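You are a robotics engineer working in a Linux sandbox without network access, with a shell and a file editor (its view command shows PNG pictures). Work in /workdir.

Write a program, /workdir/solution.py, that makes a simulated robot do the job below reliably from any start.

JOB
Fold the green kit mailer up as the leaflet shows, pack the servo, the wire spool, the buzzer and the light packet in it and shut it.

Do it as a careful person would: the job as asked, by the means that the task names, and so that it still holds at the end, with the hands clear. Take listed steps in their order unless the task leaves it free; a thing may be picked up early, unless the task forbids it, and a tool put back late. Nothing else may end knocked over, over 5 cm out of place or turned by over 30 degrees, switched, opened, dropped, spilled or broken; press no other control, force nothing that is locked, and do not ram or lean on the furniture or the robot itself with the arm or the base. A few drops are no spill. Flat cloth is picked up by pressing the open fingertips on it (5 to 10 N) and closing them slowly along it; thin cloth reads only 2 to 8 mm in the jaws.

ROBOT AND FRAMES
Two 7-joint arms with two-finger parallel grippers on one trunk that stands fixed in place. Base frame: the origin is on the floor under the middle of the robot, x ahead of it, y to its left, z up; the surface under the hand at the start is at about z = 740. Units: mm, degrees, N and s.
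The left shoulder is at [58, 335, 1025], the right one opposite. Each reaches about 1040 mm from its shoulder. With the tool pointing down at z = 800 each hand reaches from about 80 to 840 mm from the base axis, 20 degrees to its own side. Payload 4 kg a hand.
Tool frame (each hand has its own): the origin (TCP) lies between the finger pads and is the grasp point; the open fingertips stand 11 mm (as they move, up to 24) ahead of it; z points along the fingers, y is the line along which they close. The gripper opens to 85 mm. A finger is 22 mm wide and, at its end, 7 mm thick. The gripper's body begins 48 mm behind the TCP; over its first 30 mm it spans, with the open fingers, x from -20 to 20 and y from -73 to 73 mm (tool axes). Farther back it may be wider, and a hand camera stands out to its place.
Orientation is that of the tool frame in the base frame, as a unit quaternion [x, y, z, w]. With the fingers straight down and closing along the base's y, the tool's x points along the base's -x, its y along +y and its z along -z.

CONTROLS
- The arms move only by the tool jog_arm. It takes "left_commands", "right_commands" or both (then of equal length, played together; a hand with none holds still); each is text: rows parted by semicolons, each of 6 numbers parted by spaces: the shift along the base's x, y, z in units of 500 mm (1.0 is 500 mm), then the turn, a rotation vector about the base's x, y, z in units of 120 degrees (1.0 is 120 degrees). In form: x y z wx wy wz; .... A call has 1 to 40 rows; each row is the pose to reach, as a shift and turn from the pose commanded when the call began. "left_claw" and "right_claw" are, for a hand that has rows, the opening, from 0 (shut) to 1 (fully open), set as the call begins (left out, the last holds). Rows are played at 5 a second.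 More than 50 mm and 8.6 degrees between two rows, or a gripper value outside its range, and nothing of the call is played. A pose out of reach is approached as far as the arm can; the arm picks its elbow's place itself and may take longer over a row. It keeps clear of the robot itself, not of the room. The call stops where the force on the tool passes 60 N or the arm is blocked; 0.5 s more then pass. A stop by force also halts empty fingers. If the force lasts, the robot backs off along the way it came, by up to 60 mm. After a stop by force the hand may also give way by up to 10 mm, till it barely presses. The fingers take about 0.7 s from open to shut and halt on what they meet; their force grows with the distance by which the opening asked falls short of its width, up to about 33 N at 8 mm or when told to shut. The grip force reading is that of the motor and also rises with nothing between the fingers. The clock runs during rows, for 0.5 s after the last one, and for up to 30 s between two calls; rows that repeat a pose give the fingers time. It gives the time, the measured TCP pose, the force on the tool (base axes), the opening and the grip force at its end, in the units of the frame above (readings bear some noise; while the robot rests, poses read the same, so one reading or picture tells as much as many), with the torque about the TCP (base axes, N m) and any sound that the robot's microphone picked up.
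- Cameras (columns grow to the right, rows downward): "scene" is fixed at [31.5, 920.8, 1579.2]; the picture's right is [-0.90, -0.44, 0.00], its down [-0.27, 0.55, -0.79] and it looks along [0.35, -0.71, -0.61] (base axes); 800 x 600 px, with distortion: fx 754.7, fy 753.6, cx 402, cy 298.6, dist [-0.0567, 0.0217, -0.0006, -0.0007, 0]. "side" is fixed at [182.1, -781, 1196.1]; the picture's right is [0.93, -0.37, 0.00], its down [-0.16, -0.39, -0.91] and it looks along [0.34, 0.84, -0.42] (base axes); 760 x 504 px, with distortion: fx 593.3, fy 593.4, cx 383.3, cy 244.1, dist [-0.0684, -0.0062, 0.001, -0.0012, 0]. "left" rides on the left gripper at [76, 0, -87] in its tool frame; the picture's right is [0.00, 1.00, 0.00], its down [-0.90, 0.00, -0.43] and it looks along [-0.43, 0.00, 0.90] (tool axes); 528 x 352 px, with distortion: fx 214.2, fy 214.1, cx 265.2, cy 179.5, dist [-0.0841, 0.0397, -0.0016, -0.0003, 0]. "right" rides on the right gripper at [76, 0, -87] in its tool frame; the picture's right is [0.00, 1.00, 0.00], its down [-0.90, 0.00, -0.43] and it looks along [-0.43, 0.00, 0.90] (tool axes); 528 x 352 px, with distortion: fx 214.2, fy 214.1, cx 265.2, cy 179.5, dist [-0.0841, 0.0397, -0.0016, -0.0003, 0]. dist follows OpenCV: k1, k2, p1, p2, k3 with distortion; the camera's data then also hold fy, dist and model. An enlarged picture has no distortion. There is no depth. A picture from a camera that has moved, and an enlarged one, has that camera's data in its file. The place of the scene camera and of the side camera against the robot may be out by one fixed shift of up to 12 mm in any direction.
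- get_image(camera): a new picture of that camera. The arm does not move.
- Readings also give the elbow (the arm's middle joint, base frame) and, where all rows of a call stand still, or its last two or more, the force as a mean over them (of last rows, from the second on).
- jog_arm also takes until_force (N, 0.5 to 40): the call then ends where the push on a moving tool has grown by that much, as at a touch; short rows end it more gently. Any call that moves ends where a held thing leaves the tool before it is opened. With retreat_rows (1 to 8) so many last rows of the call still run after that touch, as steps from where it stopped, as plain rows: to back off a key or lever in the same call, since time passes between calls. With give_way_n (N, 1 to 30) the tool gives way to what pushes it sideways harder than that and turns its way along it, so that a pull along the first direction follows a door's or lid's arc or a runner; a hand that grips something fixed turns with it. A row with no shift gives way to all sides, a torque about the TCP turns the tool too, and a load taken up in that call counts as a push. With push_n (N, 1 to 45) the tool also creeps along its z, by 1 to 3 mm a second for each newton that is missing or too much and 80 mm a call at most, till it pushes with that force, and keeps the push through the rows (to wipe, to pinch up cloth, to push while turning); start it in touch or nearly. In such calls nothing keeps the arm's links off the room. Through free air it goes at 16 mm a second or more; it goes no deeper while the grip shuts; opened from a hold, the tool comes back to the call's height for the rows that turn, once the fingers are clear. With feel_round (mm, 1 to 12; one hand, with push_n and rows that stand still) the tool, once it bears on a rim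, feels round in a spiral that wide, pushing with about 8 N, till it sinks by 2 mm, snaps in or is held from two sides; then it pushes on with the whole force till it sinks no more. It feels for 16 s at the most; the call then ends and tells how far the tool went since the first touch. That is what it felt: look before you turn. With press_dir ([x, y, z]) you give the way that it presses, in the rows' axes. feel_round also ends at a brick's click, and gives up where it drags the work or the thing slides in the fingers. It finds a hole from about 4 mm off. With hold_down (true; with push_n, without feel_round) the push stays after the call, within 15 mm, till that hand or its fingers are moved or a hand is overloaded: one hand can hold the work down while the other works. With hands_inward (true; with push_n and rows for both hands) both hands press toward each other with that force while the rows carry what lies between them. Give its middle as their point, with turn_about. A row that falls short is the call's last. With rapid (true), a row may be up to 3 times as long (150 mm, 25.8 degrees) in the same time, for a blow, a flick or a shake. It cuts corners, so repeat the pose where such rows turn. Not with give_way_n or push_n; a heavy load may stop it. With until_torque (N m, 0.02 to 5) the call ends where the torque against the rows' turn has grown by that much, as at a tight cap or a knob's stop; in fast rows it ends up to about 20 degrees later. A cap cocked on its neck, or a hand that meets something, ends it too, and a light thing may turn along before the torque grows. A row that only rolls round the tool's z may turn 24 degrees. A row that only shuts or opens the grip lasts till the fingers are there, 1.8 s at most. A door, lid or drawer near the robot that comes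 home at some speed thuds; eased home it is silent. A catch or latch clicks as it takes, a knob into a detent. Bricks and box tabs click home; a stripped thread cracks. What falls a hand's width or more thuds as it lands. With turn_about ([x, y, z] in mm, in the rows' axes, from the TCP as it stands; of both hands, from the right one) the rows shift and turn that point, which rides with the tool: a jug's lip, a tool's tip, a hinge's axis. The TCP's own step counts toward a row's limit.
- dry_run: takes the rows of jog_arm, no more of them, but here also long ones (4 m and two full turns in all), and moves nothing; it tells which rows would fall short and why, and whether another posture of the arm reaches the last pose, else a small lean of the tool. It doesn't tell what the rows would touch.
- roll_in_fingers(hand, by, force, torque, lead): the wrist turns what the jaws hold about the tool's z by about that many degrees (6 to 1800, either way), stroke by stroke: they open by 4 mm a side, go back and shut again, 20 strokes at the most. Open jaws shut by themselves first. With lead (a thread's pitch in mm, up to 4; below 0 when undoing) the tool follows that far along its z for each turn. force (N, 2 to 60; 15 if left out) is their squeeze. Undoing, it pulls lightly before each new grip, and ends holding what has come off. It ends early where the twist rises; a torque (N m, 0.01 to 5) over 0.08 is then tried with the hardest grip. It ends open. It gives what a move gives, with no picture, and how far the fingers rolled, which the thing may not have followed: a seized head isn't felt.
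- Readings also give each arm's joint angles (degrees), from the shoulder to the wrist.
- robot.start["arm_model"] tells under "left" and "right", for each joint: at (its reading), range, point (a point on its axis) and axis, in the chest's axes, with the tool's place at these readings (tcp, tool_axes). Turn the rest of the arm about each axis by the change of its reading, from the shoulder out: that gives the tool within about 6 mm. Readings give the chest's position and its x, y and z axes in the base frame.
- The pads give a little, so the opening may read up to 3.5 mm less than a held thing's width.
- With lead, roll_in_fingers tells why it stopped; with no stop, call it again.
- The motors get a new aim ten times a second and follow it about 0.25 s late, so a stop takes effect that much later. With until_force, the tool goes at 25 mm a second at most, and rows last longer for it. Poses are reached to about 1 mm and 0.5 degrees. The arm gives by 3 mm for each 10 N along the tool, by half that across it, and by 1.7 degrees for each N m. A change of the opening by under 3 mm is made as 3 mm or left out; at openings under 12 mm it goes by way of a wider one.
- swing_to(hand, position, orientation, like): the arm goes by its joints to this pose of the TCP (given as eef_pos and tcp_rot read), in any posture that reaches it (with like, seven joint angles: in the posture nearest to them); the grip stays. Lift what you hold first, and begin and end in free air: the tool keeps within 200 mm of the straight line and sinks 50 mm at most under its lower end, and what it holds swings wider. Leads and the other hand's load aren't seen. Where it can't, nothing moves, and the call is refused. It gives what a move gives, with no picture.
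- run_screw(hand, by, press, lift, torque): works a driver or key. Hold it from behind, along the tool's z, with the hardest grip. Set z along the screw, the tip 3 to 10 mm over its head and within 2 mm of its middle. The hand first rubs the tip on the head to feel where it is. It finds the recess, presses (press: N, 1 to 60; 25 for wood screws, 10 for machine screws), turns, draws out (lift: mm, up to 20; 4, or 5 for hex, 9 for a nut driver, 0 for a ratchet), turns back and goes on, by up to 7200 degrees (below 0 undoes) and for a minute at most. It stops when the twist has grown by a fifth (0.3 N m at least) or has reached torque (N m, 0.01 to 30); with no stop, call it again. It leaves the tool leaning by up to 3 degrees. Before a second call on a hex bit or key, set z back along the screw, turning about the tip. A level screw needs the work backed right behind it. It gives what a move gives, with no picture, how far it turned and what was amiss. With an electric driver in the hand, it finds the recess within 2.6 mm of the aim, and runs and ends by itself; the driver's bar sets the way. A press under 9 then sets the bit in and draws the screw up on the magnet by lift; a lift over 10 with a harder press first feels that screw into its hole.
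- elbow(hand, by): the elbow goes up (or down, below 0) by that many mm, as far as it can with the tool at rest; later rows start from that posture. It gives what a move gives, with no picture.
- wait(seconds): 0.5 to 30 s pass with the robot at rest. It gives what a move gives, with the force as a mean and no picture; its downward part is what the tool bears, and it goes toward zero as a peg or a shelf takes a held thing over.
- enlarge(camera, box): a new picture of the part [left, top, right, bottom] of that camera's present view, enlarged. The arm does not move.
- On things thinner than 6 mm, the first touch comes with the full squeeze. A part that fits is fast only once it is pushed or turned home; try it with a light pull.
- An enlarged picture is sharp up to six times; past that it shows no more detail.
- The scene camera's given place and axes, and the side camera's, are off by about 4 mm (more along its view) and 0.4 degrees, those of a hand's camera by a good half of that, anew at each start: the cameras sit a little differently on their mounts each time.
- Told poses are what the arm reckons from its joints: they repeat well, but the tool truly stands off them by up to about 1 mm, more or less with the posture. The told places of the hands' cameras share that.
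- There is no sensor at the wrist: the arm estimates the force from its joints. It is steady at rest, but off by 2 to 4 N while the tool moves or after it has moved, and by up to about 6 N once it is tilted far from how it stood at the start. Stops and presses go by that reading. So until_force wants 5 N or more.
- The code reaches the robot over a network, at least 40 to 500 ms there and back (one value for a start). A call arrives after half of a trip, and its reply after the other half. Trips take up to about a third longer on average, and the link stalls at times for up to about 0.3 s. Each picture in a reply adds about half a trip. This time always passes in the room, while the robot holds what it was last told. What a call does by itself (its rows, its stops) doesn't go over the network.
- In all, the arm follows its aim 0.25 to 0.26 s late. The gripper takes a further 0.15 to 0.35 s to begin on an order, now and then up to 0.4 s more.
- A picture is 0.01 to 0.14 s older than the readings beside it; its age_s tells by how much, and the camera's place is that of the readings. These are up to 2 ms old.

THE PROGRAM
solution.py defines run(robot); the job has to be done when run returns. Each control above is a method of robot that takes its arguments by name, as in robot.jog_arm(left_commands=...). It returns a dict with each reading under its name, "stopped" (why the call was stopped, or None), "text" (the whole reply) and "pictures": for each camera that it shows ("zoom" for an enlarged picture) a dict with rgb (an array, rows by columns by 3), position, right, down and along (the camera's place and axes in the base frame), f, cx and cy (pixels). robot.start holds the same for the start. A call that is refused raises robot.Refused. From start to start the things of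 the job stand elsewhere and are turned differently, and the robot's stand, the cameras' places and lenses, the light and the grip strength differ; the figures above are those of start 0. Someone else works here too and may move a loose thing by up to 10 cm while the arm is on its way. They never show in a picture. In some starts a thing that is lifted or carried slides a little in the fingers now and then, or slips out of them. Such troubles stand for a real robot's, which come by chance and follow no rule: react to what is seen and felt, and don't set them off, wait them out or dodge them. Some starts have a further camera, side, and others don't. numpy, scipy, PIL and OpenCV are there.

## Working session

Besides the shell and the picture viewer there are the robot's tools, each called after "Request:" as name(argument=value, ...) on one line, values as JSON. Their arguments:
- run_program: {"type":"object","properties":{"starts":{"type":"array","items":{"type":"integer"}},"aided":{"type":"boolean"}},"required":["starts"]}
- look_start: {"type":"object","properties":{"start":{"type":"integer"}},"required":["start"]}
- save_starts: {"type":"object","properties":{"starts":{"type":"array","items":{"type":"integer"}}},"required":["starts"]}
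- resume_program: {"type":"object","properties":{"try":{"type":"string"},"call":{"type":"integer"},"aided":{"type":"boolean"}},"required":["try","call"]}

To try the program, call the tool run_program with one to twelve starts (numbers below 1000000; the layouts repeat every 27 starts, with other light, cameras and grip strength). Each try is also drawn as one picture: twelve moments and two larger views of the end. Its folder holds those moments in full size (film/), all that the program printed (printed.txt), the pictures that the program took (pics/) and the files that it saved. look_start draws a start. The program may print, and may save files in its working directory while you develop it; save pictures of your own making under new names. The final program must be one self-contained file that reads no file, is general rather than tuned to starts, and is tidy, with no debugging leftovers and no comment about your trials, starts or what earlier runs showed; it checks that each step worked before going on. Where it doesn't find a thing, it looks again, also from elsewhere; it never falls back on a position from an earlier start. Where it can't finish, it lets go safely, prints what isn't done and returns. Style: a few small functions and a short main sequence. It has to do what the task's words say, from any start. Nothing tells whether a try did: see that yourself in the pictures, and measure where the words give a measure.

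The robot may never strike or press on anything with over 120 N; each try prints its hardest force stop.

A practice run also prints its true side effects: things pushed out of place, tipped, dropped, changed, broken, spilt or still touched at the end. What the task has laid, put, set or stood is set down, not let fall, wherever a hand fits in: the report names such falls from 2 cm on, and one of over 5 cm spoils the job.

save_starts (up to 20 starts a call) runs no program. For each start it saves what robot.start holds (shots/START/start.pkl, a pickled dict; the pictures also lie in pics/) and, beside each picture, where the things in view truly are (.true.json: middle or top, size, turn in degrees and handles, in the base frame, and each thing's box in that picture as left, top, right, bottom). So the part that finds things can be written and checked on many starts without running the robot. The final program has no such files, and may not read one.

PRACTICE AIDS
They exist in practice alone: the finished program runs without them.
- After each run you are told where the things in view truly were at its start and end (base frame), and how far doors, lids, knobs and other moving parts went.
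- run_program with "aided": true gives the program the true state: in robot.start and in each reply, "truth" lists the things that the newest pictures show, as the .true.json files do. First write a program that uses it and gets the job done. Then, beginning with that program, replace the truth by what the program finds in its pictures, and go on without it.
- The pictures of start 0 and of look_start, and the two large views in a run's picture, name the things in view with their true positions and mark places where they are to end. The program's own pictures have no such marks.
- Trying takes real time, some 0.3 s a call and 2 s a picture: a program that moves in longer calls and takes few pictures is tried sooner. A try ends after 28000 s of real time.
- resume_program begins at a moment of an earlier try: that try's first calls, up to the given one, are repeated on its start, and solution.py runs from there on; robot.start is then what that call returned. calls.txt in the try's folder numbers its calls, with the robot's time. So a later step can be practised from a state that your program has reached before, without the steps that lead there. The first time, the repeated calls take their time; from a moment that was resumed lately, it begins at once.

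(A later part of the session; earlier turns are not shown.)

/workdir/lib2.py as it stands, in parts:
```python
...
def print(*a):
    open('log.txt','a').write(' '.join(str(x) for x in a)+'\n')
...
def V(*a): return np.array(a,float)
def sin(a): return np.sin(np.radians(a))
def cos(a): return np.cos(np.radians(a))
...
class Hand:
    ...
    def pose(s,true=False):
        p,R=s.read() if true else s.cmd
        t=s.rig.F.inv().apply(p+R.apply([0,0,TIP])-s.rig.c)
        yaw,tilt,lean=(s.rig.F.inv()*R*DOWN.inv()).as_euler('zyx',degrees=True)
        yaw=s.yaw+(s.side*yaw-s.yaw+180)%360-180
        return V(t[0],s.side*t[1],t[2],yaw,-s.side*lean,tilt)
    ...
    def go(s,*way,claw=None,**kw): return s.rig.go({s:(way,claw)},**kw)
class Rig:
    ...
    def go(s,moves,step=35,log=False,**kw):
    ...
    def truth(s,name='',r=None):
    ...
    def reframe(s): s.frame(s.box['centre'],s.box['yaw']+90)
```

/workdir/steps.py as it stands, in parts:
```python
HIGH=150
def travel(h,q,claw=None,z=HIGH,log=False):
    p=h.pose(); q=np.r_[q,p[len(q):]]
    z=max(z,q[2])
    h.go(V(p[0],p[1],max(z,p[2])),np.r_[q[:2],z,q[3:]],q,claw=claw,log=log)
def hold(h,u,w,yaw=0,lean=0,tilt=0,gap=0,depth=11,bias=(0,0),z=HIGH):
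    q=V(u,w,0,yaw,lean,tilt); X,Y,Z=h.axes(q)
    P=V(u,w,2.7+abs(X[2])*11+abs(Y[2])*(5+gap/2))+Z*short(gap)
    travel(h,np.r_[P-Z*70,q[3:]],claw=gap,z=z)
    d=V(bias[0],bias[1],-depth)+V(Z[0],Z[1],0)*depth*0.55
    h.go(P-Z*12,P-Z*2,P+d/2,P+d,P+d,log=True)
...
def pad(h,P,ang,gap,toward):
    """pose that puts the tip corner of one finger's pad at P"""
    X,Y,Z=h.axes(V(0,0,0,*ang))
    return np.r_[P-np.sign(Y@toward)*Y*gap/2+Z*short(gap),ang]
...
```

```bash
cd /workdir && ls && cat lib2.py && cat steps.py && cat exp.py && cat last.sh
```

```text
exp.py
last.sh
lib0.py
lib1.py
lib2.py
mont.py
ortho.py
pics
runs
shots
solution.py
start0
steps.py
steps_a.py
steps_b.py
t_truth.py
import numpy as np, cv2, pickle, json
from scipy.spatial.transform import Rotation as Rot
np.set_printoptions(suppress=True,linewidth=200)
def print(*a):
    open('log.txt','a').write(' '.join(str(x) for x in a)+'\n')
DOWN=Rot.from_quat([0,1,0,0]); TABLE=740.; TIP=24.
def sv(n,p):
    cv2.imwrite(n+'.png',p['rgb'][:,:,::-1]); pickle.dump(p,open(n+'.pkl','wb'))
def project(p,P):
    d=np.asarray(P,float)-np.array(p['position']); z=d@np.array(p['along']); x=d@np.array(p['right'])/z; y=d@np.array(p['down'])/z
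    if p.get('dist') is not None:
        k1,k2,p1,p2,k3=p['dist']; r2=x*x+y*y; g=1+k1*r2+k2*r2**2+k3*r2**3
        x,y=x*g+2*p1*x*y+p2*(r2+2*x*x), y*g+p1*(r2+2*y*y)+2*p2*x*y
    return np.stack([p['f']*x+p['cx'],p.get('fy',p['f'])*y+p['cy']],-1)
def V(*a): return np.array(a,float)
def sin(a): return np.sin(np.radians(a))
def cos(a): return np.cos(np.radians(a))
def rz(a): return Rot.from_euler('z',a,degrees=True)
class Hand:
    """pose = (u, w, z, yaw, lean, tilt): closed fingertip in the box frame, w toward the hand's own side"""
    def __init__(s,rig,name):
        s.rig=rig; s.name=name; s.side=1 if name=='left' else -1; s.yaw=0; s.sync()
        j7=rig.last[name+'_joint angles'][6]
        if j7<20 and s.yaw<60: s.yaw+=0
    def read(s):
        return np.array(s.rig.last[s.name+'_eef_pos'],float),Rot.from_quat(s.rig.last[s.name+'_tcp_rot'])
    def sync(s): s.cmd=s.read()
    def turn(s,q): return Rot.from_euler('zyx',[s.side*q[3],q[5],-s.side*q[4]],degrees=True)
    def tool(s,q):
        R=s.rig.F*s.turn(q)*DOWN
        return s.rig.F.apply([q[0],s.side*q[1],q[2]])+s.rig.c-R.apply([0,0,TIP]),R
    def pose(s,true=False):
        p,R=s.read() if true else s.cmd
        t=s.rig.F.inv().apply(p+R.apply([0,0,TIP])-s.rig.c)
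        yaw,tilt,lean=(s.rig.F.inv()*R*DOWN.inv()).as_euler('zyx',degrees=True)
        yaw=s.yaw+(s.side*yaw-s.yaw+180)%360-180
        return V(t[0],s.side*t[1],t[2],yaw,-s.side*lean,tilt)
    def axes(s,q):
        """tool x,y,z in the hand's mirrored box frame"""
        return (Rot.from_euler('zyx',[q[3],q[5],-q[4]],degrees=True)*DOWN).as_matrix().T
    def force(s):
        f=s.rig.F.inv().apply(s.rig.last.get(s.name+'_mean force',s.rig.last[s.name+'_force'])); return f*[1,s.side,1]
    def rows(s,way,step):
        p=s.pose(); out=[]
        for w in way:
            q=np.r_[w,p[len(w):]].astype(float); d=q-p
            n=max(1,int(np.ceil(max(np.linalg.norm(d[:3])/step,np.abs(d[3:]).sum()/8)-1e-6)))
            out+=[p+d*k/n for k in range(1,n+1)]; p=q
        return out
    def go(s,*way,claw=None,**kw): return s.rig.go({s:(way,claw)},**kw)
class Rig:
    def __init__(s,robot):
        s.r=robot; s.last=robot.start; s.frame((400,0),0)
        s.L=Hand(s,'left'); s.R=Hand(s,'right'); s.cams=dict(robot.start.get('pictures',{})); s.n=0; s.ang={}; s.items={}
    def frame(s,c,yaw): s.c=V(c[0],c[1],TABLE); s.F=rz(yaw)
    def go(s,moves,step=35,log=False,**kw):
        P={h:h.rows(w,step) for h,(w,c) in moves.items()}
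        n=max(map(len,P.values()))
        for v in P.values(): v+=[v[-1]]*(n-len(v))
        for i in range(0,n,40):
            a={}
            for h,v in P.items():
                p0,R0=h.cmd
                a[h.name+'_commands']=';'.join(' '.join('%.5f'%x for x in np.r_[(p-p0)/500,np.degrees((R*R0.inv()).as_rotvec())/120]) for p,R in map(h.tool,v[i:i+40]))
                if moves[h][1] is not None: a[h.name+'_claw']=moves[h][1]/85
            s.last=s.r.jog_arm(**a,**kw)
            for h,v in P.items():
                q=v[i:i+40][-1]; h.cmd=h.tool(q); h.yaw=q[3]
                e=h.pose(True)-h.pose()
                if s.last['stopped'] or kw.get('push_n'): h.sync()
                elif (np.linalg.norm(e[:3])>3 or np.abs(e[3:]).max()>2) and np.linalg.norm(h.force())<3.5:
                    print('   SHORT',h.name,np.round(e,1)); log=True
                    if h.name+' hand out of reach' in s.last['text']: h.sync()
            if s.last['stopped']: log=True; break
        if log: s.show(P)
        return s.last
    def show(s,hs=None):
        extra=[l for l in s.last['text'].split('\n') if not l.startswith(('left_','right_','chest','time_s')) and 'joints allow' not in l and 'stops so far' not in l]
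        print('%.0f'%s.last['time_s'],*['%s %s F%s g%.0f j%s'%(h.name[0],' '.join('%.1f'%x if i<3 else '%.0f'%x for i,x in enumerate(h.pose(True))),np.round(h.force()).astype(int),s.last[h.name+'_finger_gap'],np.round(s.last[h.name+'_joint angles']).astype(int)) for h in hs or (s.L,s.R)],*[e[:200] for e in extra])
    def wait(s,t=0.5): s.last=s.r.wait(seconds=t)
    def snap(s,name=None,cam='side',at=(40,0,40),half=230):
        p=s.cams.get(cam)
        if cam in ('left','right') or p is None:
            r=s.r.get_image(camera=cam); pic=r['pictures'][cam]; s.cams[cam]=pic
        if cam not in ('left','right'):
            p=s.cams[cam]; P=s.F.apply(at)+s.c; u,v=project(p,P); w=half*p['f']/np.linalg.norm(P-p['position']); H,W=p['rgb'].shape[:2]
            r=s.r.enlarge(camera=cam,box=[int(max(0,u-w)),int(max(0,v-w*H/W)),int(min(W,u+w)),int(min(H,v+w*H/W))]); pic=r['pictures']['zoom']
        s.n+=1; sv('s%02d_%s'%(s.n,name or ''),pic); s.truth(name,r)
    def truth(s,name='',r=None):
        o=[]
        for t in (r or s.last).get('truth') or []:
            n=t['name']
            if n=='green kit mailer': s.box=t; o.insert(0,'box %s yaw %s tilt %s'%(t['centre'],t['yaw']+90,t['tilt']))
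            elif n.startswith('green') and 'now' in t:
                k=''.join(w[0] for w in n.split()[3:]).upper(); s.ang[k]=t['now']
                if abs(t['now'])>2: o.append('%s %.0f'%(k,t['now']))
            elif 'centre' in t: s.items[n]=t
        print('   T',name,'; '.join(o))
    def reframe(s): s.frame(s.box['centre'],s.box['yaw']+90)
HIGH=150
def travel(h,q,claw=None,z=HIGH,log=False):
    p=h.pose(); q=np.r_[q,p[len(q):]]
    z=max(z,q[2])
    h.go(V(p[0],p[1],max(z,p[2])),np.r_[q[:2],z,q[3:]],q,claw=claw,log=log)
def hold(h,u,w,yaw=0,lean=0,tilt=0,gap=0,depth=11,bias=(0,0),z=HIGH):
    q=V(u,w,0,yaw,lean,tilt); X,Y,Z=h.axes(q)
    P=V(u,w,2.7+abs(X[2])*11+abs(Y[2])*(5+gap/2))+Z*short(gap)
    travel(h,np.r_[P-Z*70,q[3:]],claw=gap,z=z)
    d=V(bias[0],bias[1],-depth)+V(Z[0],Z[1],0)*depth*0.55
    h.go(P-Z*12,P-Z*2,P+d/2,P+d,P+d,log=True)
def short(gap): return 13*(gap/85)**2.3
def back_off(h,d=70,claw=None):
    p=h.pose(True); Z=h.axes(p)[2]
    if h.go(p[:3]-Z*6,p[:3]-Z*d,claw=claw)['stopped']: h.go(p[:3]-Z*d)
def straighten(b,x,y,yaw):
    hs=(b.L,b.R)
    b.go({h:([V(0,150,120,0,0,0),V(0,150,15)],0) for h in hs})
    b.go({h:([V(0,150,4),V(0,150,-3),V(0,150,-3)],0) for h in hs},log=True)
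    d=b.F.inv().apply(V(x,y,TABLE)-b.c); a=yaw-b.F.as_rotvec(degrees=True)[2]
    n=int(max(abs(a)/3,np.linalg.norm(d)/15))+1
    def at(h,t):
        p=d*t+rz(a*t).apply([0,150*h.side,0]); return V(p[0],p[1]*h.side,-3,h.side*a*t)
    b.go({h:([at(h,k/n) for k in range(1,n+1)]+[at(h,1)],0) for h in hs},log=True)
    b.go({h:([at(h,1)+[0,0,10,0],at(h,1)+[0,0,150,0]],0) for h in hs})
    b.truth('straight'); b.reframe()
def pry(h,edge,radial,r,yaw,top,rest,pre):
    """lift a flat panel by its edge with the pad of one open finger"""
    edge=V(*edge,0); radial=V(*radial,0); up=V(0,0,1)
    out=V(-sin(yaw),cos(yaw),0); out*=np.sign(out@radial)
    q=V(0,0,0,yaw,2.5*out[1],2.5*out[0]); Z=h.axes(q)[2]
    off=Z*13-(out*cos(2.5)-up*sin(2.5))*42.5
    at=lambda th,d,z=0: edge+radial*r*(cos(th)-1)+up*(r*sin(th)+z)+out*d+off
    travel(h,np.r_[at(0,7,30),q[3:]],claw=85)
    h.go(*[at(0,7,z) for z in (12,4,-2,-2)],log=True)
    z0=h.pose(True)[2]-off[2]-0.3
    h.go(at(0,5,z0),at(0,-pre,z0),at(0,-pre,z0),step=4,log=True); h.rig.truth('preload')
    h.go(*[at(t,-pre,z0) for t in np.linspace(0,top,13)[1:]],log=True); h.rig.truth('lifted')
    h.go(*[at(t,-pre,z0) for t in np.linspace(top,rest,5)[1:]],at(rest,0,z0),at(rest,7,z0),log=True); h.rig.truth('rest')
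    h.go(at(rest,9,40))
def front(b):
    L,R=b.L,b.R; w=25; OUT=V(-1,0,0)
    R.go(V(-80,150,HIGH))
    hold(L,14,15,yaw=180,tilt=25,gap=85,depth=13,bias=(-2,0)); b.truth(); b.reframe()
    at=lambda th,out,z: pad(R,V(-56.5-63.5*cos(th)-out,w,63.5*sin(th)+z),(90,0,-2.5),85,OUT)
    travel(R,at(0,7,30),claw=85,z=100)
    R.go(*[at(0,7,z) for z in (12,4,-2,-2)])
    z0=R.pose(True)[2]-at(0,0,0)[2]-0.3
    R.go(at(0,5,z0),at(0,-6,z0),at(0,-6,z0),step=4)
    R.go(*[at(t,-6,z0) for t in np.linspace(0,30,9)[1:]]); b.truth('lifted')
    R.go(*[at(t,-6,z0) for t in (24,18,12)],at(12,0,z0),at(12,7,z0),at(12,9,40)); b.truth('rest')
    b.reframe()
    R.go(V(-142,w,45,0,0,-8),claw=0)
    def at(th):
        if th<=90: return V(-56.5-(63.5-3)*cos(th)-12.4,w,max(3,63.5*sin(th)-12))
        r=np.interp(th,(90,125,158),(51,56,48))
        return V(-56.5-r*cos(th)-1.4*sin(th)-11,w,r*sin(th)-1.4*cos(th))
    R.go(V(-140,w,3),*[at(t) for t in (13,20,28,36,45,55,65,77,90)],step=10); b.truth('90')
    R.go(*[at(t) for t in (100,110,120,130,137,143,149,154,157,157)],log=True); b.truth('155')
    b.wait(8)
    R.go(*[at(t) for t in (145,130,115,100,90,80)],V(-95,w,55),V(-95,w,100),V(-60,220,130)); b.truth('front done')
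    back_off(L,120); b.truth(); b.reframe()
def pad(h,P,ang,gap,toward):
    """pose that puts the tip corner of one finger's pad at P"""
    X,Y,Z=h.axes(V(0,0,0,*ang))
    return np.r_[P-np.sign(Y@toward)*Y*gap/2+Z*short(gap),ang]
def carry(b,x,y,yaw,hs):
    old={h:h.pose() for h in hs}; b.frame((x,y),yaw)
    b.go({h:([q,q],None) for h,q in old.items()},step=12,log=True); b.truth('carried')
def back(b):
    L,R=b.L,b.R
    R.go(V(150,200,HIGH))
    hold(L,-8,-15,yaw=0,tilt=-12,gap=85,depth=13,z=125); b.truth(); b.reframe()
    def at(th,out=0,z=0,deep=0,l=None):
        ps=th+(np.interp(th,(0,30,90,130),(0,13,13,5)) if l is None else l)
        if deep: deep=np.interp(th,(9,40,90,125),(deep,20,20,55))
        pre=np.interp(th,(25,55),(4,0)) if deep else 5
        u=56.5+63.5*cos(th)+92.5*cos(ps); zz=63.5*sin(th)+92.5*sin(ps)
        yaw=np.interp(th,(0,35,80),(110,106,90)); n=V(sin(yaw),-cos(yaw),0)
        if ps<90: P=V(u,114,zz-deep+z)+n*(out-pre)
        else: P=V(u-deep*cos(ps)+out,np.interp(th,(90,125),(114,104)),zz-deep*sin(ps)+z)
        return pad(R,P,(yaw,np.interp(th,(40,80),(0.9,15)),2.4),85,V(1,0,0))
    travel(R,at(0,12,30),claw=85,z=100)
    R.go(*[at(0,12,z) for z in (12,4,-2,-2)])
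    z0=R.pose(True)[2]-at(0)[2]-0.3
    R.go(at(0,10,z0),at(0,0,z0),at(0,0,z0),step=4)
    R.go(*[at(t,0,z0) for t in np.linspace(0,35,13)[1:]]); b.truth('35')
    R.go(*[at(t,0,z0) for t in (29,23,17,12,9)],at(9,5,z0),at(9,12,z0)); b.truth('rest')
    R.go(at(9,12,z0,15,0),at(9,5,z0,15,0),at(9,0,z0,15,0),at(9,0,z0,15,0))
    R.go(*[at(t,0,z0,15,min(13,(t-9)*0.8)) for t in range(12,41,4)],*[at(t,0,z0,15) for t in (45,50,55,60,65,70)]); b.truth('70')
    R.go(*[at(t,0,z0,15,l) for t,l in ((60,10),(50,6),(42,3),(34,0))],at(34,8,z0,15,0)); b.truth('rest')
    back_off(L,90); L.go(V(-30,100,100),V(-20,203,100,0,0,0))
    hold(L,0,203,yaw=270,lean=8,gap=60,depth=11,z=100); b.truth(); b.reframe()
    R.go(*[at(t,0,z0,15,l) for t,l in ((34,0),(42,3),(50,6),(60,10))],*[at(t,0,z0,15) for t in (70,78,86,94,102,110,118,126,133,133)],log=True); b.truth('130')
    R.go(*[at(t,0,z0,15) for t in (120,108,96,84,72,62)]); R.go(at(62,5,50),V(150,230,200)); b.truth('back half'); b.reframe()
    def at(th):
        r=np.interp(th,(90,125,158),(51,56,48))
        return V(56.5+r*cos(th)+1.4*sin(th)+11,30,r*sin(th)-1.4*cos(th),180,0,np.interp(th,(95,135),(24,8)))
    R.go(V(165,230,120,180,0,24),V(165,30,55),claw=0)
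    R.go(V(130,30,50),V(100,30,50),at(80),at(90)); b.truth('90'); b.snap('b',at=(60,0,100),half=220)
    R.go(*[at(t) for t in (100,110,120,130,137,143,149,154,157,157)],log=True); b.truth('155'); b.snap('b',at=(0,0,50),half=220)
    b.wait(8)
    R.go(*[at(t) for t in (145,130,115,100,90,80)],V(110,30,55),V(120,260,80)); b.truth('back done'); b.snap('b',at=(60,0,100),half=220)
    back_off(L,90)
PARK=V(-20,260,150)
def park(h,ang=(),claw=None):
    p=h.pose(); h.go(V(p[0],PARK[1],max(p[2],60)),PARK,np.r_[PARK,ang],claw=claw)
def drag(b,x,y,yaw,w=195):
    hs=(b.L,b.R)
    b.go({h:([V(-5,w,60,0,0,0),V(-5,w,15)],0) for h in hs})
    b.go({h:([V(-5,w,4),V(-5,w,-3),V(-5,w,-3)],0) for h in hs},log=True)
    b.frame((x,y),yaw)
    b.go({h:([V(-5,w,-3,0),V(-5,w,-3,0)],0) for h in hs},step=10,log=True)
    b.go({h:([V(-5,w,10),V(-5,w,60),PARK],0) for h in hs})
    b.truth('dragged'); b.reframe()
def grab(h):
    park(h,(270,12,-8),0)
    hold(h,-2,50,yaw=270,lean=12,tilt=-8,gap=0,depth=14,z=100); h.rig.truth('held'); h.rig.reframe()
def release(h):
    back_off(h,105); park(h)
def ear(h,end):
    z=10; lean=45
    def at(a,out=0):
        e=V(-end*sin(a),cos(a),0); n=V(end*cos(a),sin(a),0)
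        return np.r_[V(end*58.5,95,z)+e*np.interp(a,(0,90),(40,35))+n*(1.4+out+abs(n[0])*11+abs(n[1])*7.5*cos(lean)),0,lean,0]
    if h.pose()[4]<40: park(h,(0,lean,0),0)
    h.go(V(h.pose()[0],200,60),at(-35,8)+[0,75,50,0,0,0],at(-35,8)+[0,40,5,0,0,0],at(-35,8))
    h.go(*[at(a) for a in range(-35,146,12)],at(145)); h.rig.truth('145')
    h.rig.wait(4)
    h.go(*[at(a) for a in range(130,59,-14)]); back_off(h,90); h.rig.truth('ear')
def side_up(h):
    b=h.rig; OUT=V(0,1,0)
    def at(f,out,z): return pad(h,V(0,165+63.5*cos(f)+out,63.5*sin(f)+z),(0,2.5,0),85,OUT)
    travel(h,at(0,6,30),claw=85,z=100)
    h.go(*[at(0,6,z) for z in (12,4,-2,-2)],log=True)
    z0=h.pose(True)[2]-at(0,0,0)[2]-0.3
    pre=lambda f: -np.interp(f,(0,25,40),(6,4.5,3))
    h.go(at(0,4,z0),at(0,-6,z0),at(0,-6,z0),step=4,log=True)
    h.go(*[at(f,pre(f),z0) for f in np.linspace(0,40,13)[1:]],log=True); b.truth('40')
    h.go(*[at(f,-3,z0) for f in (34,28,22,17)],at(15,0,z0),at(15,3,z0),at(15,12,z0),log=True); b.truth('rest')
    def on(v,z,tilt=0): return pad(h,V(0,v,z),(0,45,tilt),85,OUT)
    arc=lambda a: on(98.5+np.interp(a,(60,112),(109,104))*cos(a),1.4+np.interp(a,(60,112),(109,104))*sin(a),np.interp(a,(30,70),(0,-8)))
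    h.go(at(15,14,10),on(245,25),on(240,7),on(226,7),on(217,7),on(208,8),log=True); b.truth('under')
    h.go(*[arc(a) for a in range(8,50,6)],log=True); b.truth('44')
    h.go(*[arc(a) for a in range(49,113,7)],log=True); b.truth('112'); b.snap('w',at=(0,60*h.side,60),half=200)
    h.go(*[arc(a) for a in range(105,41,-9)],on(215,110),log=True); b.truth('rest')
def roll(h):
    b=h.rig; OUT=V(0,1,0)
    up=lambda v,z: pad(h,V(0,v,z),(0,45,-8),62,-OUT)
    low=lambda z,lean,gap: pad(h,V(0,100.5,z),(0,lean,-8),gap,OUT)
    h.go(up(200,110),up(190,88),claw=62)
    h.go(up(150,90),up(130,98),up(110,103),up(88,104),up(68,99),low(47,45,62),step=10,log=True); b.truth('S1'); b.snap('r',at=(0,80*h.side,50),half=130)
    for z,lean,gap in ((44,37,57),(41.6,28,52),(38,18,47),(35,8,42),(30,2,36),(25,0,30),(24,0,22)):
        h.go(low(z,lean,gap),low(z,lean,gap),claw=gap,log=gap<35); b.truth('g%d'%gap) if gap in (52,42,30,22) else 0
        if gap in (30,): b.snap('r',at=(0,80*h.side,50),half=130)
    h.go(*[low(24,0,10)]*5,claw=0,log=True); b.truth('shut'); b.snap('r',at=(0,80*h.side,50),half=130)
    h.go(*[low(24,0,10)]*4,claw=35); back_off(h,90); b.truth('open'); b.snap('r',at=(0,80*h.side,50),half=130)
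def run(robot):
    b=Rig(robot); b.snap('s',at=(0,0,30),half=300); b.reframe(); L,R=b.L,b.R; w=25; OUT=V(-1,0,0)
    R.go(V(-80,150,HIGH))
    hold(L,14,15,yaw=180,tilt=25,gap=85,depth=19,bias=(-2,0)); b.truth(); b.reframe()
    at=lambda th,out,z: pad(R,V(-56.5-63.5*cos(th)-out,w,63.5*sin(th)+z),(90,0,-2.5),85,OUT)
    for pre,step in ((4,True),(7,True),(7,False)):
        travel(R,at(0,7,20),claw=85,z=60)
        R.go(*[at(0,7,z) for z in (12,4,-2,-2)],log=True)
        z0=R.pose(True)[2]-at(0,0,0)[2]-0.3; print(z0)
        R.go(at(0,5,z0),at(0,-pre,z0),at(0,-pre,z0),step=4,log=True); print(np.round((R.pose(True)-R.pose())[:3],1))
        if step:
          for t in (2,5,9,14):
            R.go(at(t,-pre,z0),step=2.5); print(t,np.round((R.pose(True)-R.pose())[:3],1),np.round(R.force(),1),[(x['name'][17:],x['now']) for x in b.last['truth'] if 'front wall' in x['name']])
        else:
            R.go(*[at(t,-pre,z0) for t in np.linspace(0,30,9)[1:]],log=True); b.truth('lifted'); b.snap('p',at=(-100,0,30),half=150)
        R.go(at(14,20,z0+10)); b.truth()
d=$(ls -d /workdir/runs/* | sort -V | tail -1); echo $d; sed 's/ tilt 0//; s/\.0\b//g; s/  */ /g' $d/log.txt | if [ -z "$2" ]; then sed 's/ j\[[^]]*\]//g'; else cat; fi | cut -c1-${1:-200}; date
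```

```bash
cd /workdir && ls runs | tail -40 | tr '\n' ' '; ls runs/037_start24 runs/003_start0 runs/004_start0; ./last.sh 200; cat mont.py ortho.py; ls shots/24/pics
```

```text
003_start0 004_start0 005_start0 006_start0 007_start0 008_start0 009_start0 010_start0 011_start0 012_start0 013_start0 014_start0 015_start0 016_start24 017_start24 018_start24 019_start24 020_start24 021_start24 022_start24 023_start24 024_start24 025_start24 026_start24 027_start24 028_start24 029_start24 030_start24 031_start24 032_start24 033_start24 034_start24 035_start24 036_start24 037_start24 runs/003_start0:
blank.pkl
blank.png
calls.txt
film
film.png
leaf.pkl
leaf.png
leaf_a.pkl
leaf_a.png
leaf_b.pkl
leaf_b.png
leaf_c.pkl
leaf_c.png
pics
printed.txt
solution.py

runs/004_start0:
calls.txt
film
film.png
lf.pkl
lf.png
lfz.pkl
lfz.png
pics
printed.txt
q0.pkl
q0.png
q1.pkl
q1.png
q2.pkl
q2.png
q3.pkl
q3.png
side2.pkl
side2.png
side2z.pkl
side2z.png
solution.py
top.pkl
top.png
top2.pkl
top2.png
topz.pkl
topz.png

runs/037_start24:
calls.txt
film
film.png
log.txt
pics
printed.txt
s01_s.pkl
s01_s.png
s02_p.pkl
s02_p.png
solution.py
/workdir/runs/037_start24
 T s box [320, 3, 742] yaw 0
18 l 8.3 14.5 -5.8 180 -0 24 F[ 3 6 39] g86
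 T box [320, 3, 741] yaw 0
25 r -84.7 24.2 -11.5 90 1 -2 F[ 0 -1 6] g86
-0.6458475651037159
26 r -75.7 24.7 -11.3 90 0 -2 F[-6 -2 1] g85
[-2.7 -0.3 0.5]
2 [-2.4 -0.4 -0.4] [-6.1 -1.5 -0.6] [('front wall', 1.2)]
5 [-2.5 -0.2 -1.2] [-6. -1.6 -1.7] [('front wall', 3.6)]
9 [-2.6 -0.2 -0.8] [-5. -2.1 -2.1] [('front wall', 7.5)]
14 [ 0.1 -0.9 -0.1] [-1.2 -1.3 0. ] [('front wall', -0)]
 T box [320, 3, 741] yaw 0
35 r -84.6 23.7 -11.8 90 0 -2 F[ 0 -2 4] g86
-0.9465192076730571
37 r -75.5 24.1 -11.7 90 0 -2 F[-12 -2 1] g86
[-5.5 -0.9 0.4]
2 [-5.4 -0.8 -0.8] [-11.9 -2.1 -1.9] [('front wall', 0.7)]
5 [-5.5 -0.9 -0.9] [-10.3 -1.5 -1.9] [('front wall', 3.6)]
9 [-5.5 -0.9 -0.9] [-9. -2.3 -2.7] [('front wall', 7.5)]
14 [-5.6 -0.7 -1.9] [-9.1 -2.8 -4.1] [('front wall', 12)]
 T box [320, 3, 741] yaw 0
46 r -85.1 24.1 -11.4 90 0 -2 F[ 0 -1 4] g86
-0.5465192470245281
48 r -75.3 24.2 -11.3 90 0 -2 F[-12 -2 0] g86
[-5.3 -0.8 0.4]
50 r -61.9 24.3 20.3 90 1 -3 F[-2 -1 -2] g85
 T lifted box [320, 3, 741] yaw 0
 T p box [320, 3, 741] yaw 0
 T box [320, 3, 741] yaw 0
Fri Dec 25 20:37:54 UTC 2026
import sys,glob,cv2,numpy as np,os,re
# usage: mont.py [run-number|-] cols width pattern...
runs=sorted(glob.glob('/workdir/runs/*'),key=lambda d:int(os.path.basename(d).split('_')[0]))
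d=runs[-1] if sys.argv[1]=='-' else [r for r in runs if int(os.path.basename(r).split('_')[0])==int(sys.argv[1])][0]
cols=int(sys.argv[2]); w=int(sys.argv[3]); fs=[]
for p in sys.argv[4:]: fs+=sorted(glob.glob(d+'/'+p+'.png'))
ims=[]
for f in fs:
    im=cv2.resize(cv2.imread(f),(w,w*2//3),interpolation=cv2.INTER_AREA); cv2.putText(im,os.path.basename(f)[:-4],(4,14),0,0.5,(255,0,255),1); ims.append(im)
while len(ims)%cols: ims.append(ims[0]*0)
cv2.imwrite('/workdir/pics/m.png',np.vstack([np.hstack(ims[i:i+cols]) for i in range(0,len(ims),cols)])); print(d,len(fs))
import numpy as np, cv2, pickle
def project(p,P):
    d=P-np.array(p['position']); z=d@np.array(p['along']); x=d@np.array(p['right'])/z; y=d@np.array(p['down'])/z
    if p.get('dist') is not None:
        k1,k2,p1,p2,k3=p['dist']; r2=x*x+y*y; g=1+k1*r2+k2*r2**2+k3*r2**3
        x,y=x*g+2*p1*x*y+p2*(r2+2*x*x), y*g+p1*(r2+2*y*y)+2*p2*x*y
    u=p['f']*x+p['cx']; v=p.get('fy',p['f'])*y+p['cy']
    u=np.where(z>1,u,-1e4)
    return np.stack([u,v],-1)
def ortho(p,c,yaw,xr,yr,z,s):
    # image: rows = -x (far at top), cols = -y (left at left)
    xs=np.arange(xr[1],xr[0],-1/s); ys=np.arange(yr[1],yr[0],-1/s)
    X,Y=np.meshgrid(xs,ys,indexing='ij'); a=np.radians(yaw)
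    P=np.stack([c[0]+X*np.cos(a)-Y*np.sin(a),c[1]+X*np.sin(a)+Y*np.cos(a),X*0+z],-1)
    uv=project(p,P).astype(np.float32)
    return cv2.remap(p['rgb'],uv[...,0],uv[...,1],cv2.INTER_CUBIC)
def grid(im,xr,yr,s,step=20):
    im=im.copy()
    for x in range(int(np.ceil(xr[0]/step))*step,xr[1],step):
        r=int(round((xr[1]-x)*s)); im[r:r+1,::6]=(255,0,255); cv2.putText(im,str(x),(2,r-2),0,0.35,(255,0,0),1)
    for y in range(int(np.ceil(yr[0]/step))*step,yr[1],step):
        c=int(round((yr[1]-y)*s)); im[::6,c:c+1]=(255,0,255); cv2.putText(im,str(y),(c+1,10),0,0.35,(255,0,0),1)
    return im
000_left.json
000_left.png
000_left.true.json
000_right.json
000_right.png
000_right.true.json
000_scene.json
000_scene.png
000_scene.true.json
000_side.json
000_side.png
000_side.true.json
```

View /workdir/start0/pics/000_scene.png

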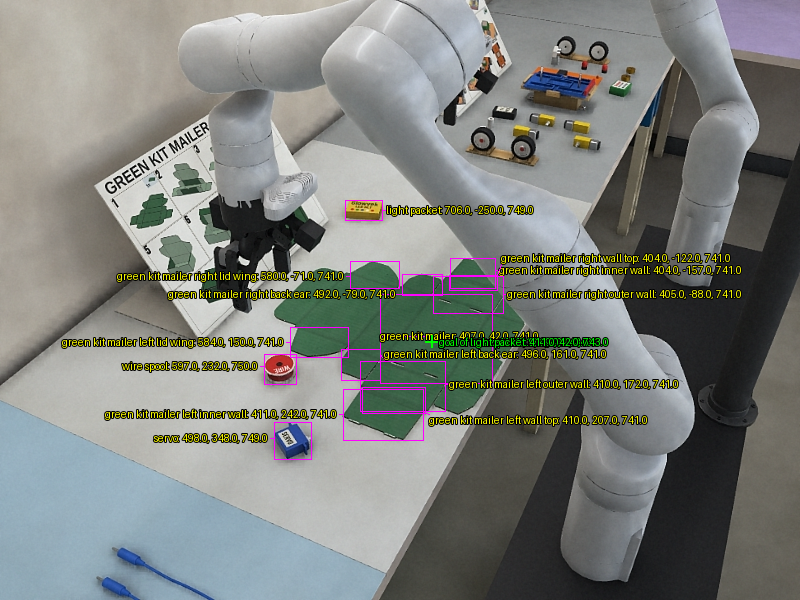

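View /workdir/runs/004_start0/lfz.png

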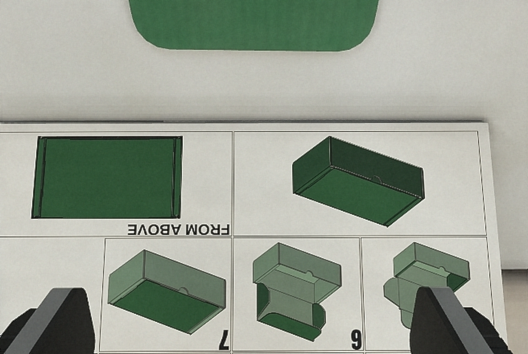

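```bash
cd /workdir && grep -n "def run" -A32 runs/019_start24/solution.py | tail -40; cat runs/019_start24/log.txt | sed 's/ j\[[^]]*\]//g' | cut -c1-160
```

```text
160:def run(robot):
161-    b=Rig(robot); b.snap('s',at=(-60,0,30),half=250); b.reframe()
162-    front(b); back(b)
   T s box [320.0, 3.0, 742.0] yaw 0.0 tilt 0
18 l 9.2 14.7 -5.7 180 -0 24 F[ 3  4 26] g86
   T  box [320.0, 3.0, 741.0] yaw 0.0 tilt 0
25 r -84.7 24.4 -11.6 90 0 -2 F[0 0 5] g85
27 r -75.5 24.3 -11.8 90 0 -2 F[-11  -2   2] g86
   T preload box [320.0, 3.0, 741.0] yaw 0.0 tilt 0
29 r -66.3 25.5 18.6 90 0 -2 F[-14  -2   0] g86
   T lifted box [321.0, 2.0, 741.0] yaw 1.0 tilt 0; FW 28.9
30 r -81.5 24.6 3.6 90 0 -3 F[-1 -1 -1] g85
   T rest box [321.0, 2.0, 741.0] yaw 1.0 tilt 0; FW 10.5
39 r -71.3 24.6 51.7 -0 0 -7 F[-5 -2 -1] g0
   T 90 box [321.0, 2.0, 741.0] yaw 1.0 tilt 0; FW 87.2
41 r -30.6 24.5 36.2 -0 0 -7 F[-4  0  6] g0
   T 135 box [321.0, 2.0, 741.0] yaw 1.0 tilt 0; FW 136.7; RFE -3.6; LFE -3.6
   T f box [321.0, 2.0, 741.0] yaw 1.0 tilt 0; FW 136.9; RFE -4.1; LFE -4.1
   T front done box [321.0, 2.0, 741.0] yaw 1.0 tilt 0; FW 81.7
   T  box [321.0, 2.0, 742.0] yaw 1.0 tilt 0; FW 81.7
85 l -3.0 14.6 -9.9 -0 -0 -8 F[-7  6 28] g86
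   T  box [321.0, 2.0, 741.0] yaw 1.0 tilt 0; FW 81.6
   T b box [321.0, 2.0, 741.0] yaw 1.0 tilt 0; FW 81.6
92 r 248.7 19.1 -11.4 90 1 2 F[-1 -2  3] g85
94 r 242.7 19.5 -10.0 90 1 2 F[ 7 -4 -1] g85
   T preload box [321.0, 2.0, 741.0] yaw 0.0 tilt 0; FW 81.6
   SHORT right [ 3.4 -0.1  2.1  0.2  0.6 -0.6]
96 r 220.1 19.9 80.9 90 1 2 F[ 6 -3  1] g85
   T lifted box [321.0, 2.0, 741.0] yaw 0.0 tilt 0; TF 6.1; FW 81.6; L 14.5; BW 12.0
98 r 245.7 19.0 24.9 90 1 3 F[-2 -2 -1] g85
   T rest box [321.0, 2.0, 741.0] yaw 0.0 tilt 0; FW 81.6
   T b box [321.0, 2.0, 741.0] yaw 0.0 tilt 0; FW 81.6
```

```bash
cd /workdir && cat t_truth.py | head -30; python3 - <<'E'
import json
for n in range(27):
    T={}
    for c in ('scene','side','left','right'):
        try:
            for t in json.load(open(f'shots/{n}/pics/000_{c}.true.json'))['things']: T[t['name']]=t
        except FileNotFoundError: pass
    b=T.get('green kit mailer')
    f=lambda k: (lambda t: '%s(%d,%d)'%(k[:3],*(t.get('centre') or t.get('top'))[:2]) if t else '-')(T.get(k))
    print(n,b['centre'][:2],b['yaw']+90,f('servo'),f('wire spool'),f('buzzer'),f('light packet'), 'side' if __import__('os').path.exists(f'shots/{n}/pics/000_side.png') else '')
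E
```

```text
import json,glob,pickle
for s in range(27):
    T={}
    for f in glob.glob(f'shots/{s}/pics/*.true.json'):
        for t in json.load(open(f))['things']: T[t['name']]=t
    d=pickle.load(open(f'shots/{s}/start.pkl','rb'))
    print(s, list(d['pictures']), d['left_eef_pos'],d['right_eef_pos'], d['chest position'])
    for n in ['green kit mailer','servo','wire spool','buzzer','light packet']:
        t=T.get(n)
        print('    ',n, (t['centre'],t['size'],t['yaw'],t['foot_top_z']) if t else None)
    print('    ',[n for n in T if n not in ['green kit mailer','servo','wire spool','buzzer','light packet'] and not n.startswith('green kit')])
0 [407.0, 42.0] -1.0 ser(498,348) wir(597,232) buz(467,-369) lig(706,-250) side
1 [321.0, -24.0] 26.0 ser(312,317) wir(492,276) buz(459,-379) lig(334,-411) side
2 [413.0, 53.0] -4.0 ser(568,396) wir(555,276) buz(602,-167) lig(415,-247) side
3 [353.0, -69.0] 12.0 ser(443,199) wir(573,167) buz(468,-345) lig(287,-415) side
4 [327.0, 8.0] 6.0 ser(617,330) wir(484,236) buz(580,-191) lig(456,-225) side
5 [406.0, 92.0] 17.0 ser(579,380) wir(644,305) buz(618,-76) lig(495,-228) side
6 [449.0, 9.0] -26.0 ser(594,271) wir(617,391) buz(610,-266) lig(374,-277) side
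7 [362.0, 75.0] -4.0 ser(482,383) wir(525,263) buz(394,-276) lig(525,-252) side
8 [405.0, -1.0] 23.0 ser(439,254) wir(591,285) buz(670,-338) lig(618,-181) side
9 [452.0, -45.0] 25.0 ser(556,279) wir(466,256) buz(662,-185) lig(395,-298) side
10 [435.0, 109.0] 7.0 ser(545,367) wir(637,439) buz(600,-153) lig(700,-192) side
11 [489.0, 33.0] -11.0 ser(632,261) wir(445,339) buz(656,-347) lig(583,-242) side
12 [398.0, 58.0] -13.0 ser(615,233) wir(707,226) buz(545,-271) lig(433,-435) side
13 [397.0, 135.0] 35.0 ser(500,412) wir(376,378) buz(496,-224) lig(552,-138) side
14 [409.0, -39.0] 20.0 ser(549,329) wir(484,199) buz(595,-292) lig(345,-289) side
15 [446.0, 33.0] -29.0 ser(585,407) wir(697,259) buz(714,-351) lig(372,-341) side
16 [320.0, 157.0] 10.0 ser(471,472) wir(604,334) buz(420,-128) lig(279,-240) side
17 [352.0, -18.0] -16.0 ser(504,345) wir(349,268) buz(576,-229) lig(383,-336) side
18 [370.0, 1.0] -27.0 ser(420,344) wir(602,359) buz(611,-355) lig(497,-268) side
19 [311.0, 53.0] 16.0 ser(404,365) wir(510,294) buz(338,-268) lig(513,-177) side
20 [320.0, -31.0] 10.0 ser(419,325) wir(403,245) buz(477,-311) lig(586,-235) side
21 [352.0, 9.0] -4.0 ser(385,313) wir(552,303) buz(523,-250) lig(384,-303) side
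22 [352.0, 72.0] -21.0 ser(407,387) wir(582,264) buz(500,-290) lig(618,-210) side
23 [318.0, -18.0] -21.0 ser(575,197) wir(296,299) buz(328,-304) lig(446,-396) side
24 [317.0, 10.0] 1.0 ser(415,286) wir(531,265) buz(606,-196) lig(487,-267) side
25 [422.0, -55.0] -34.0 ser(569,264) wir(592,187) buz(451,-317) lig(406,-520) side
26 [404.0, 3.0] 29.0 ser(472,264) wir(606,259) buz(425,-317) lig(667,-195) side
```

```bash
cd /workdir && cat > exp.py <<'E'
def run(robot):
    b=Rig(robot); b.truth(); b.reframe(); L,R=b.L,b.R; w=25; OUT=V(-1,0,0)
    R.go(V(-80,150,HIGH))
    hold(L,14,15,yaw=180,tilt=25,gap=85,depth=19,bias=(-2,0)); b.truth(); b.reframe()
    for pre,tilt,dz in ((7.5,-1,4),(9,-2.5,5),(11,0,5)):
        at=lambda th,r,z: pad(R,V(-56.5-r*cos(th),w,r*sin(th)+z),(90,0,tilt),85,OUT)
        travel(R,at(0,71,20),claw=85,z=60)
        R.go(*[at(0,71,z) for z in (12,4,-2,-2)],log=True)
        z0=R.pose(True)[2]-at(0,0,0)[2]-0.3; print(z0)
        r=63.5-pre
        R.go(at(0,68,z0),at(0,r,z0),at(0,r,z0-dz),at(0,r,z0-dz),step=4,log=True); print(np.round((R.pose(True)-R.pose())[:3],1))
        R.go(*[at(t,r,z0) for t in np.linspace(0,34,8)],log=True); b.truth('lifted'); e=(R.pose(True)-R.pose())[:3]; print(np.round(e,1))
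        if np.linalg.norm(e)>2: break
        R.go(at(14,90,z0+10)); b.truth()
    R.go(*[at(t,r,z0) for t in (26,19,13)],at(12,63.5,z0),at(12,71,z0)); b.truth('rest')
E
cat lib2.py steps.py exp.py > solution.py
```

```text
(no output)
```

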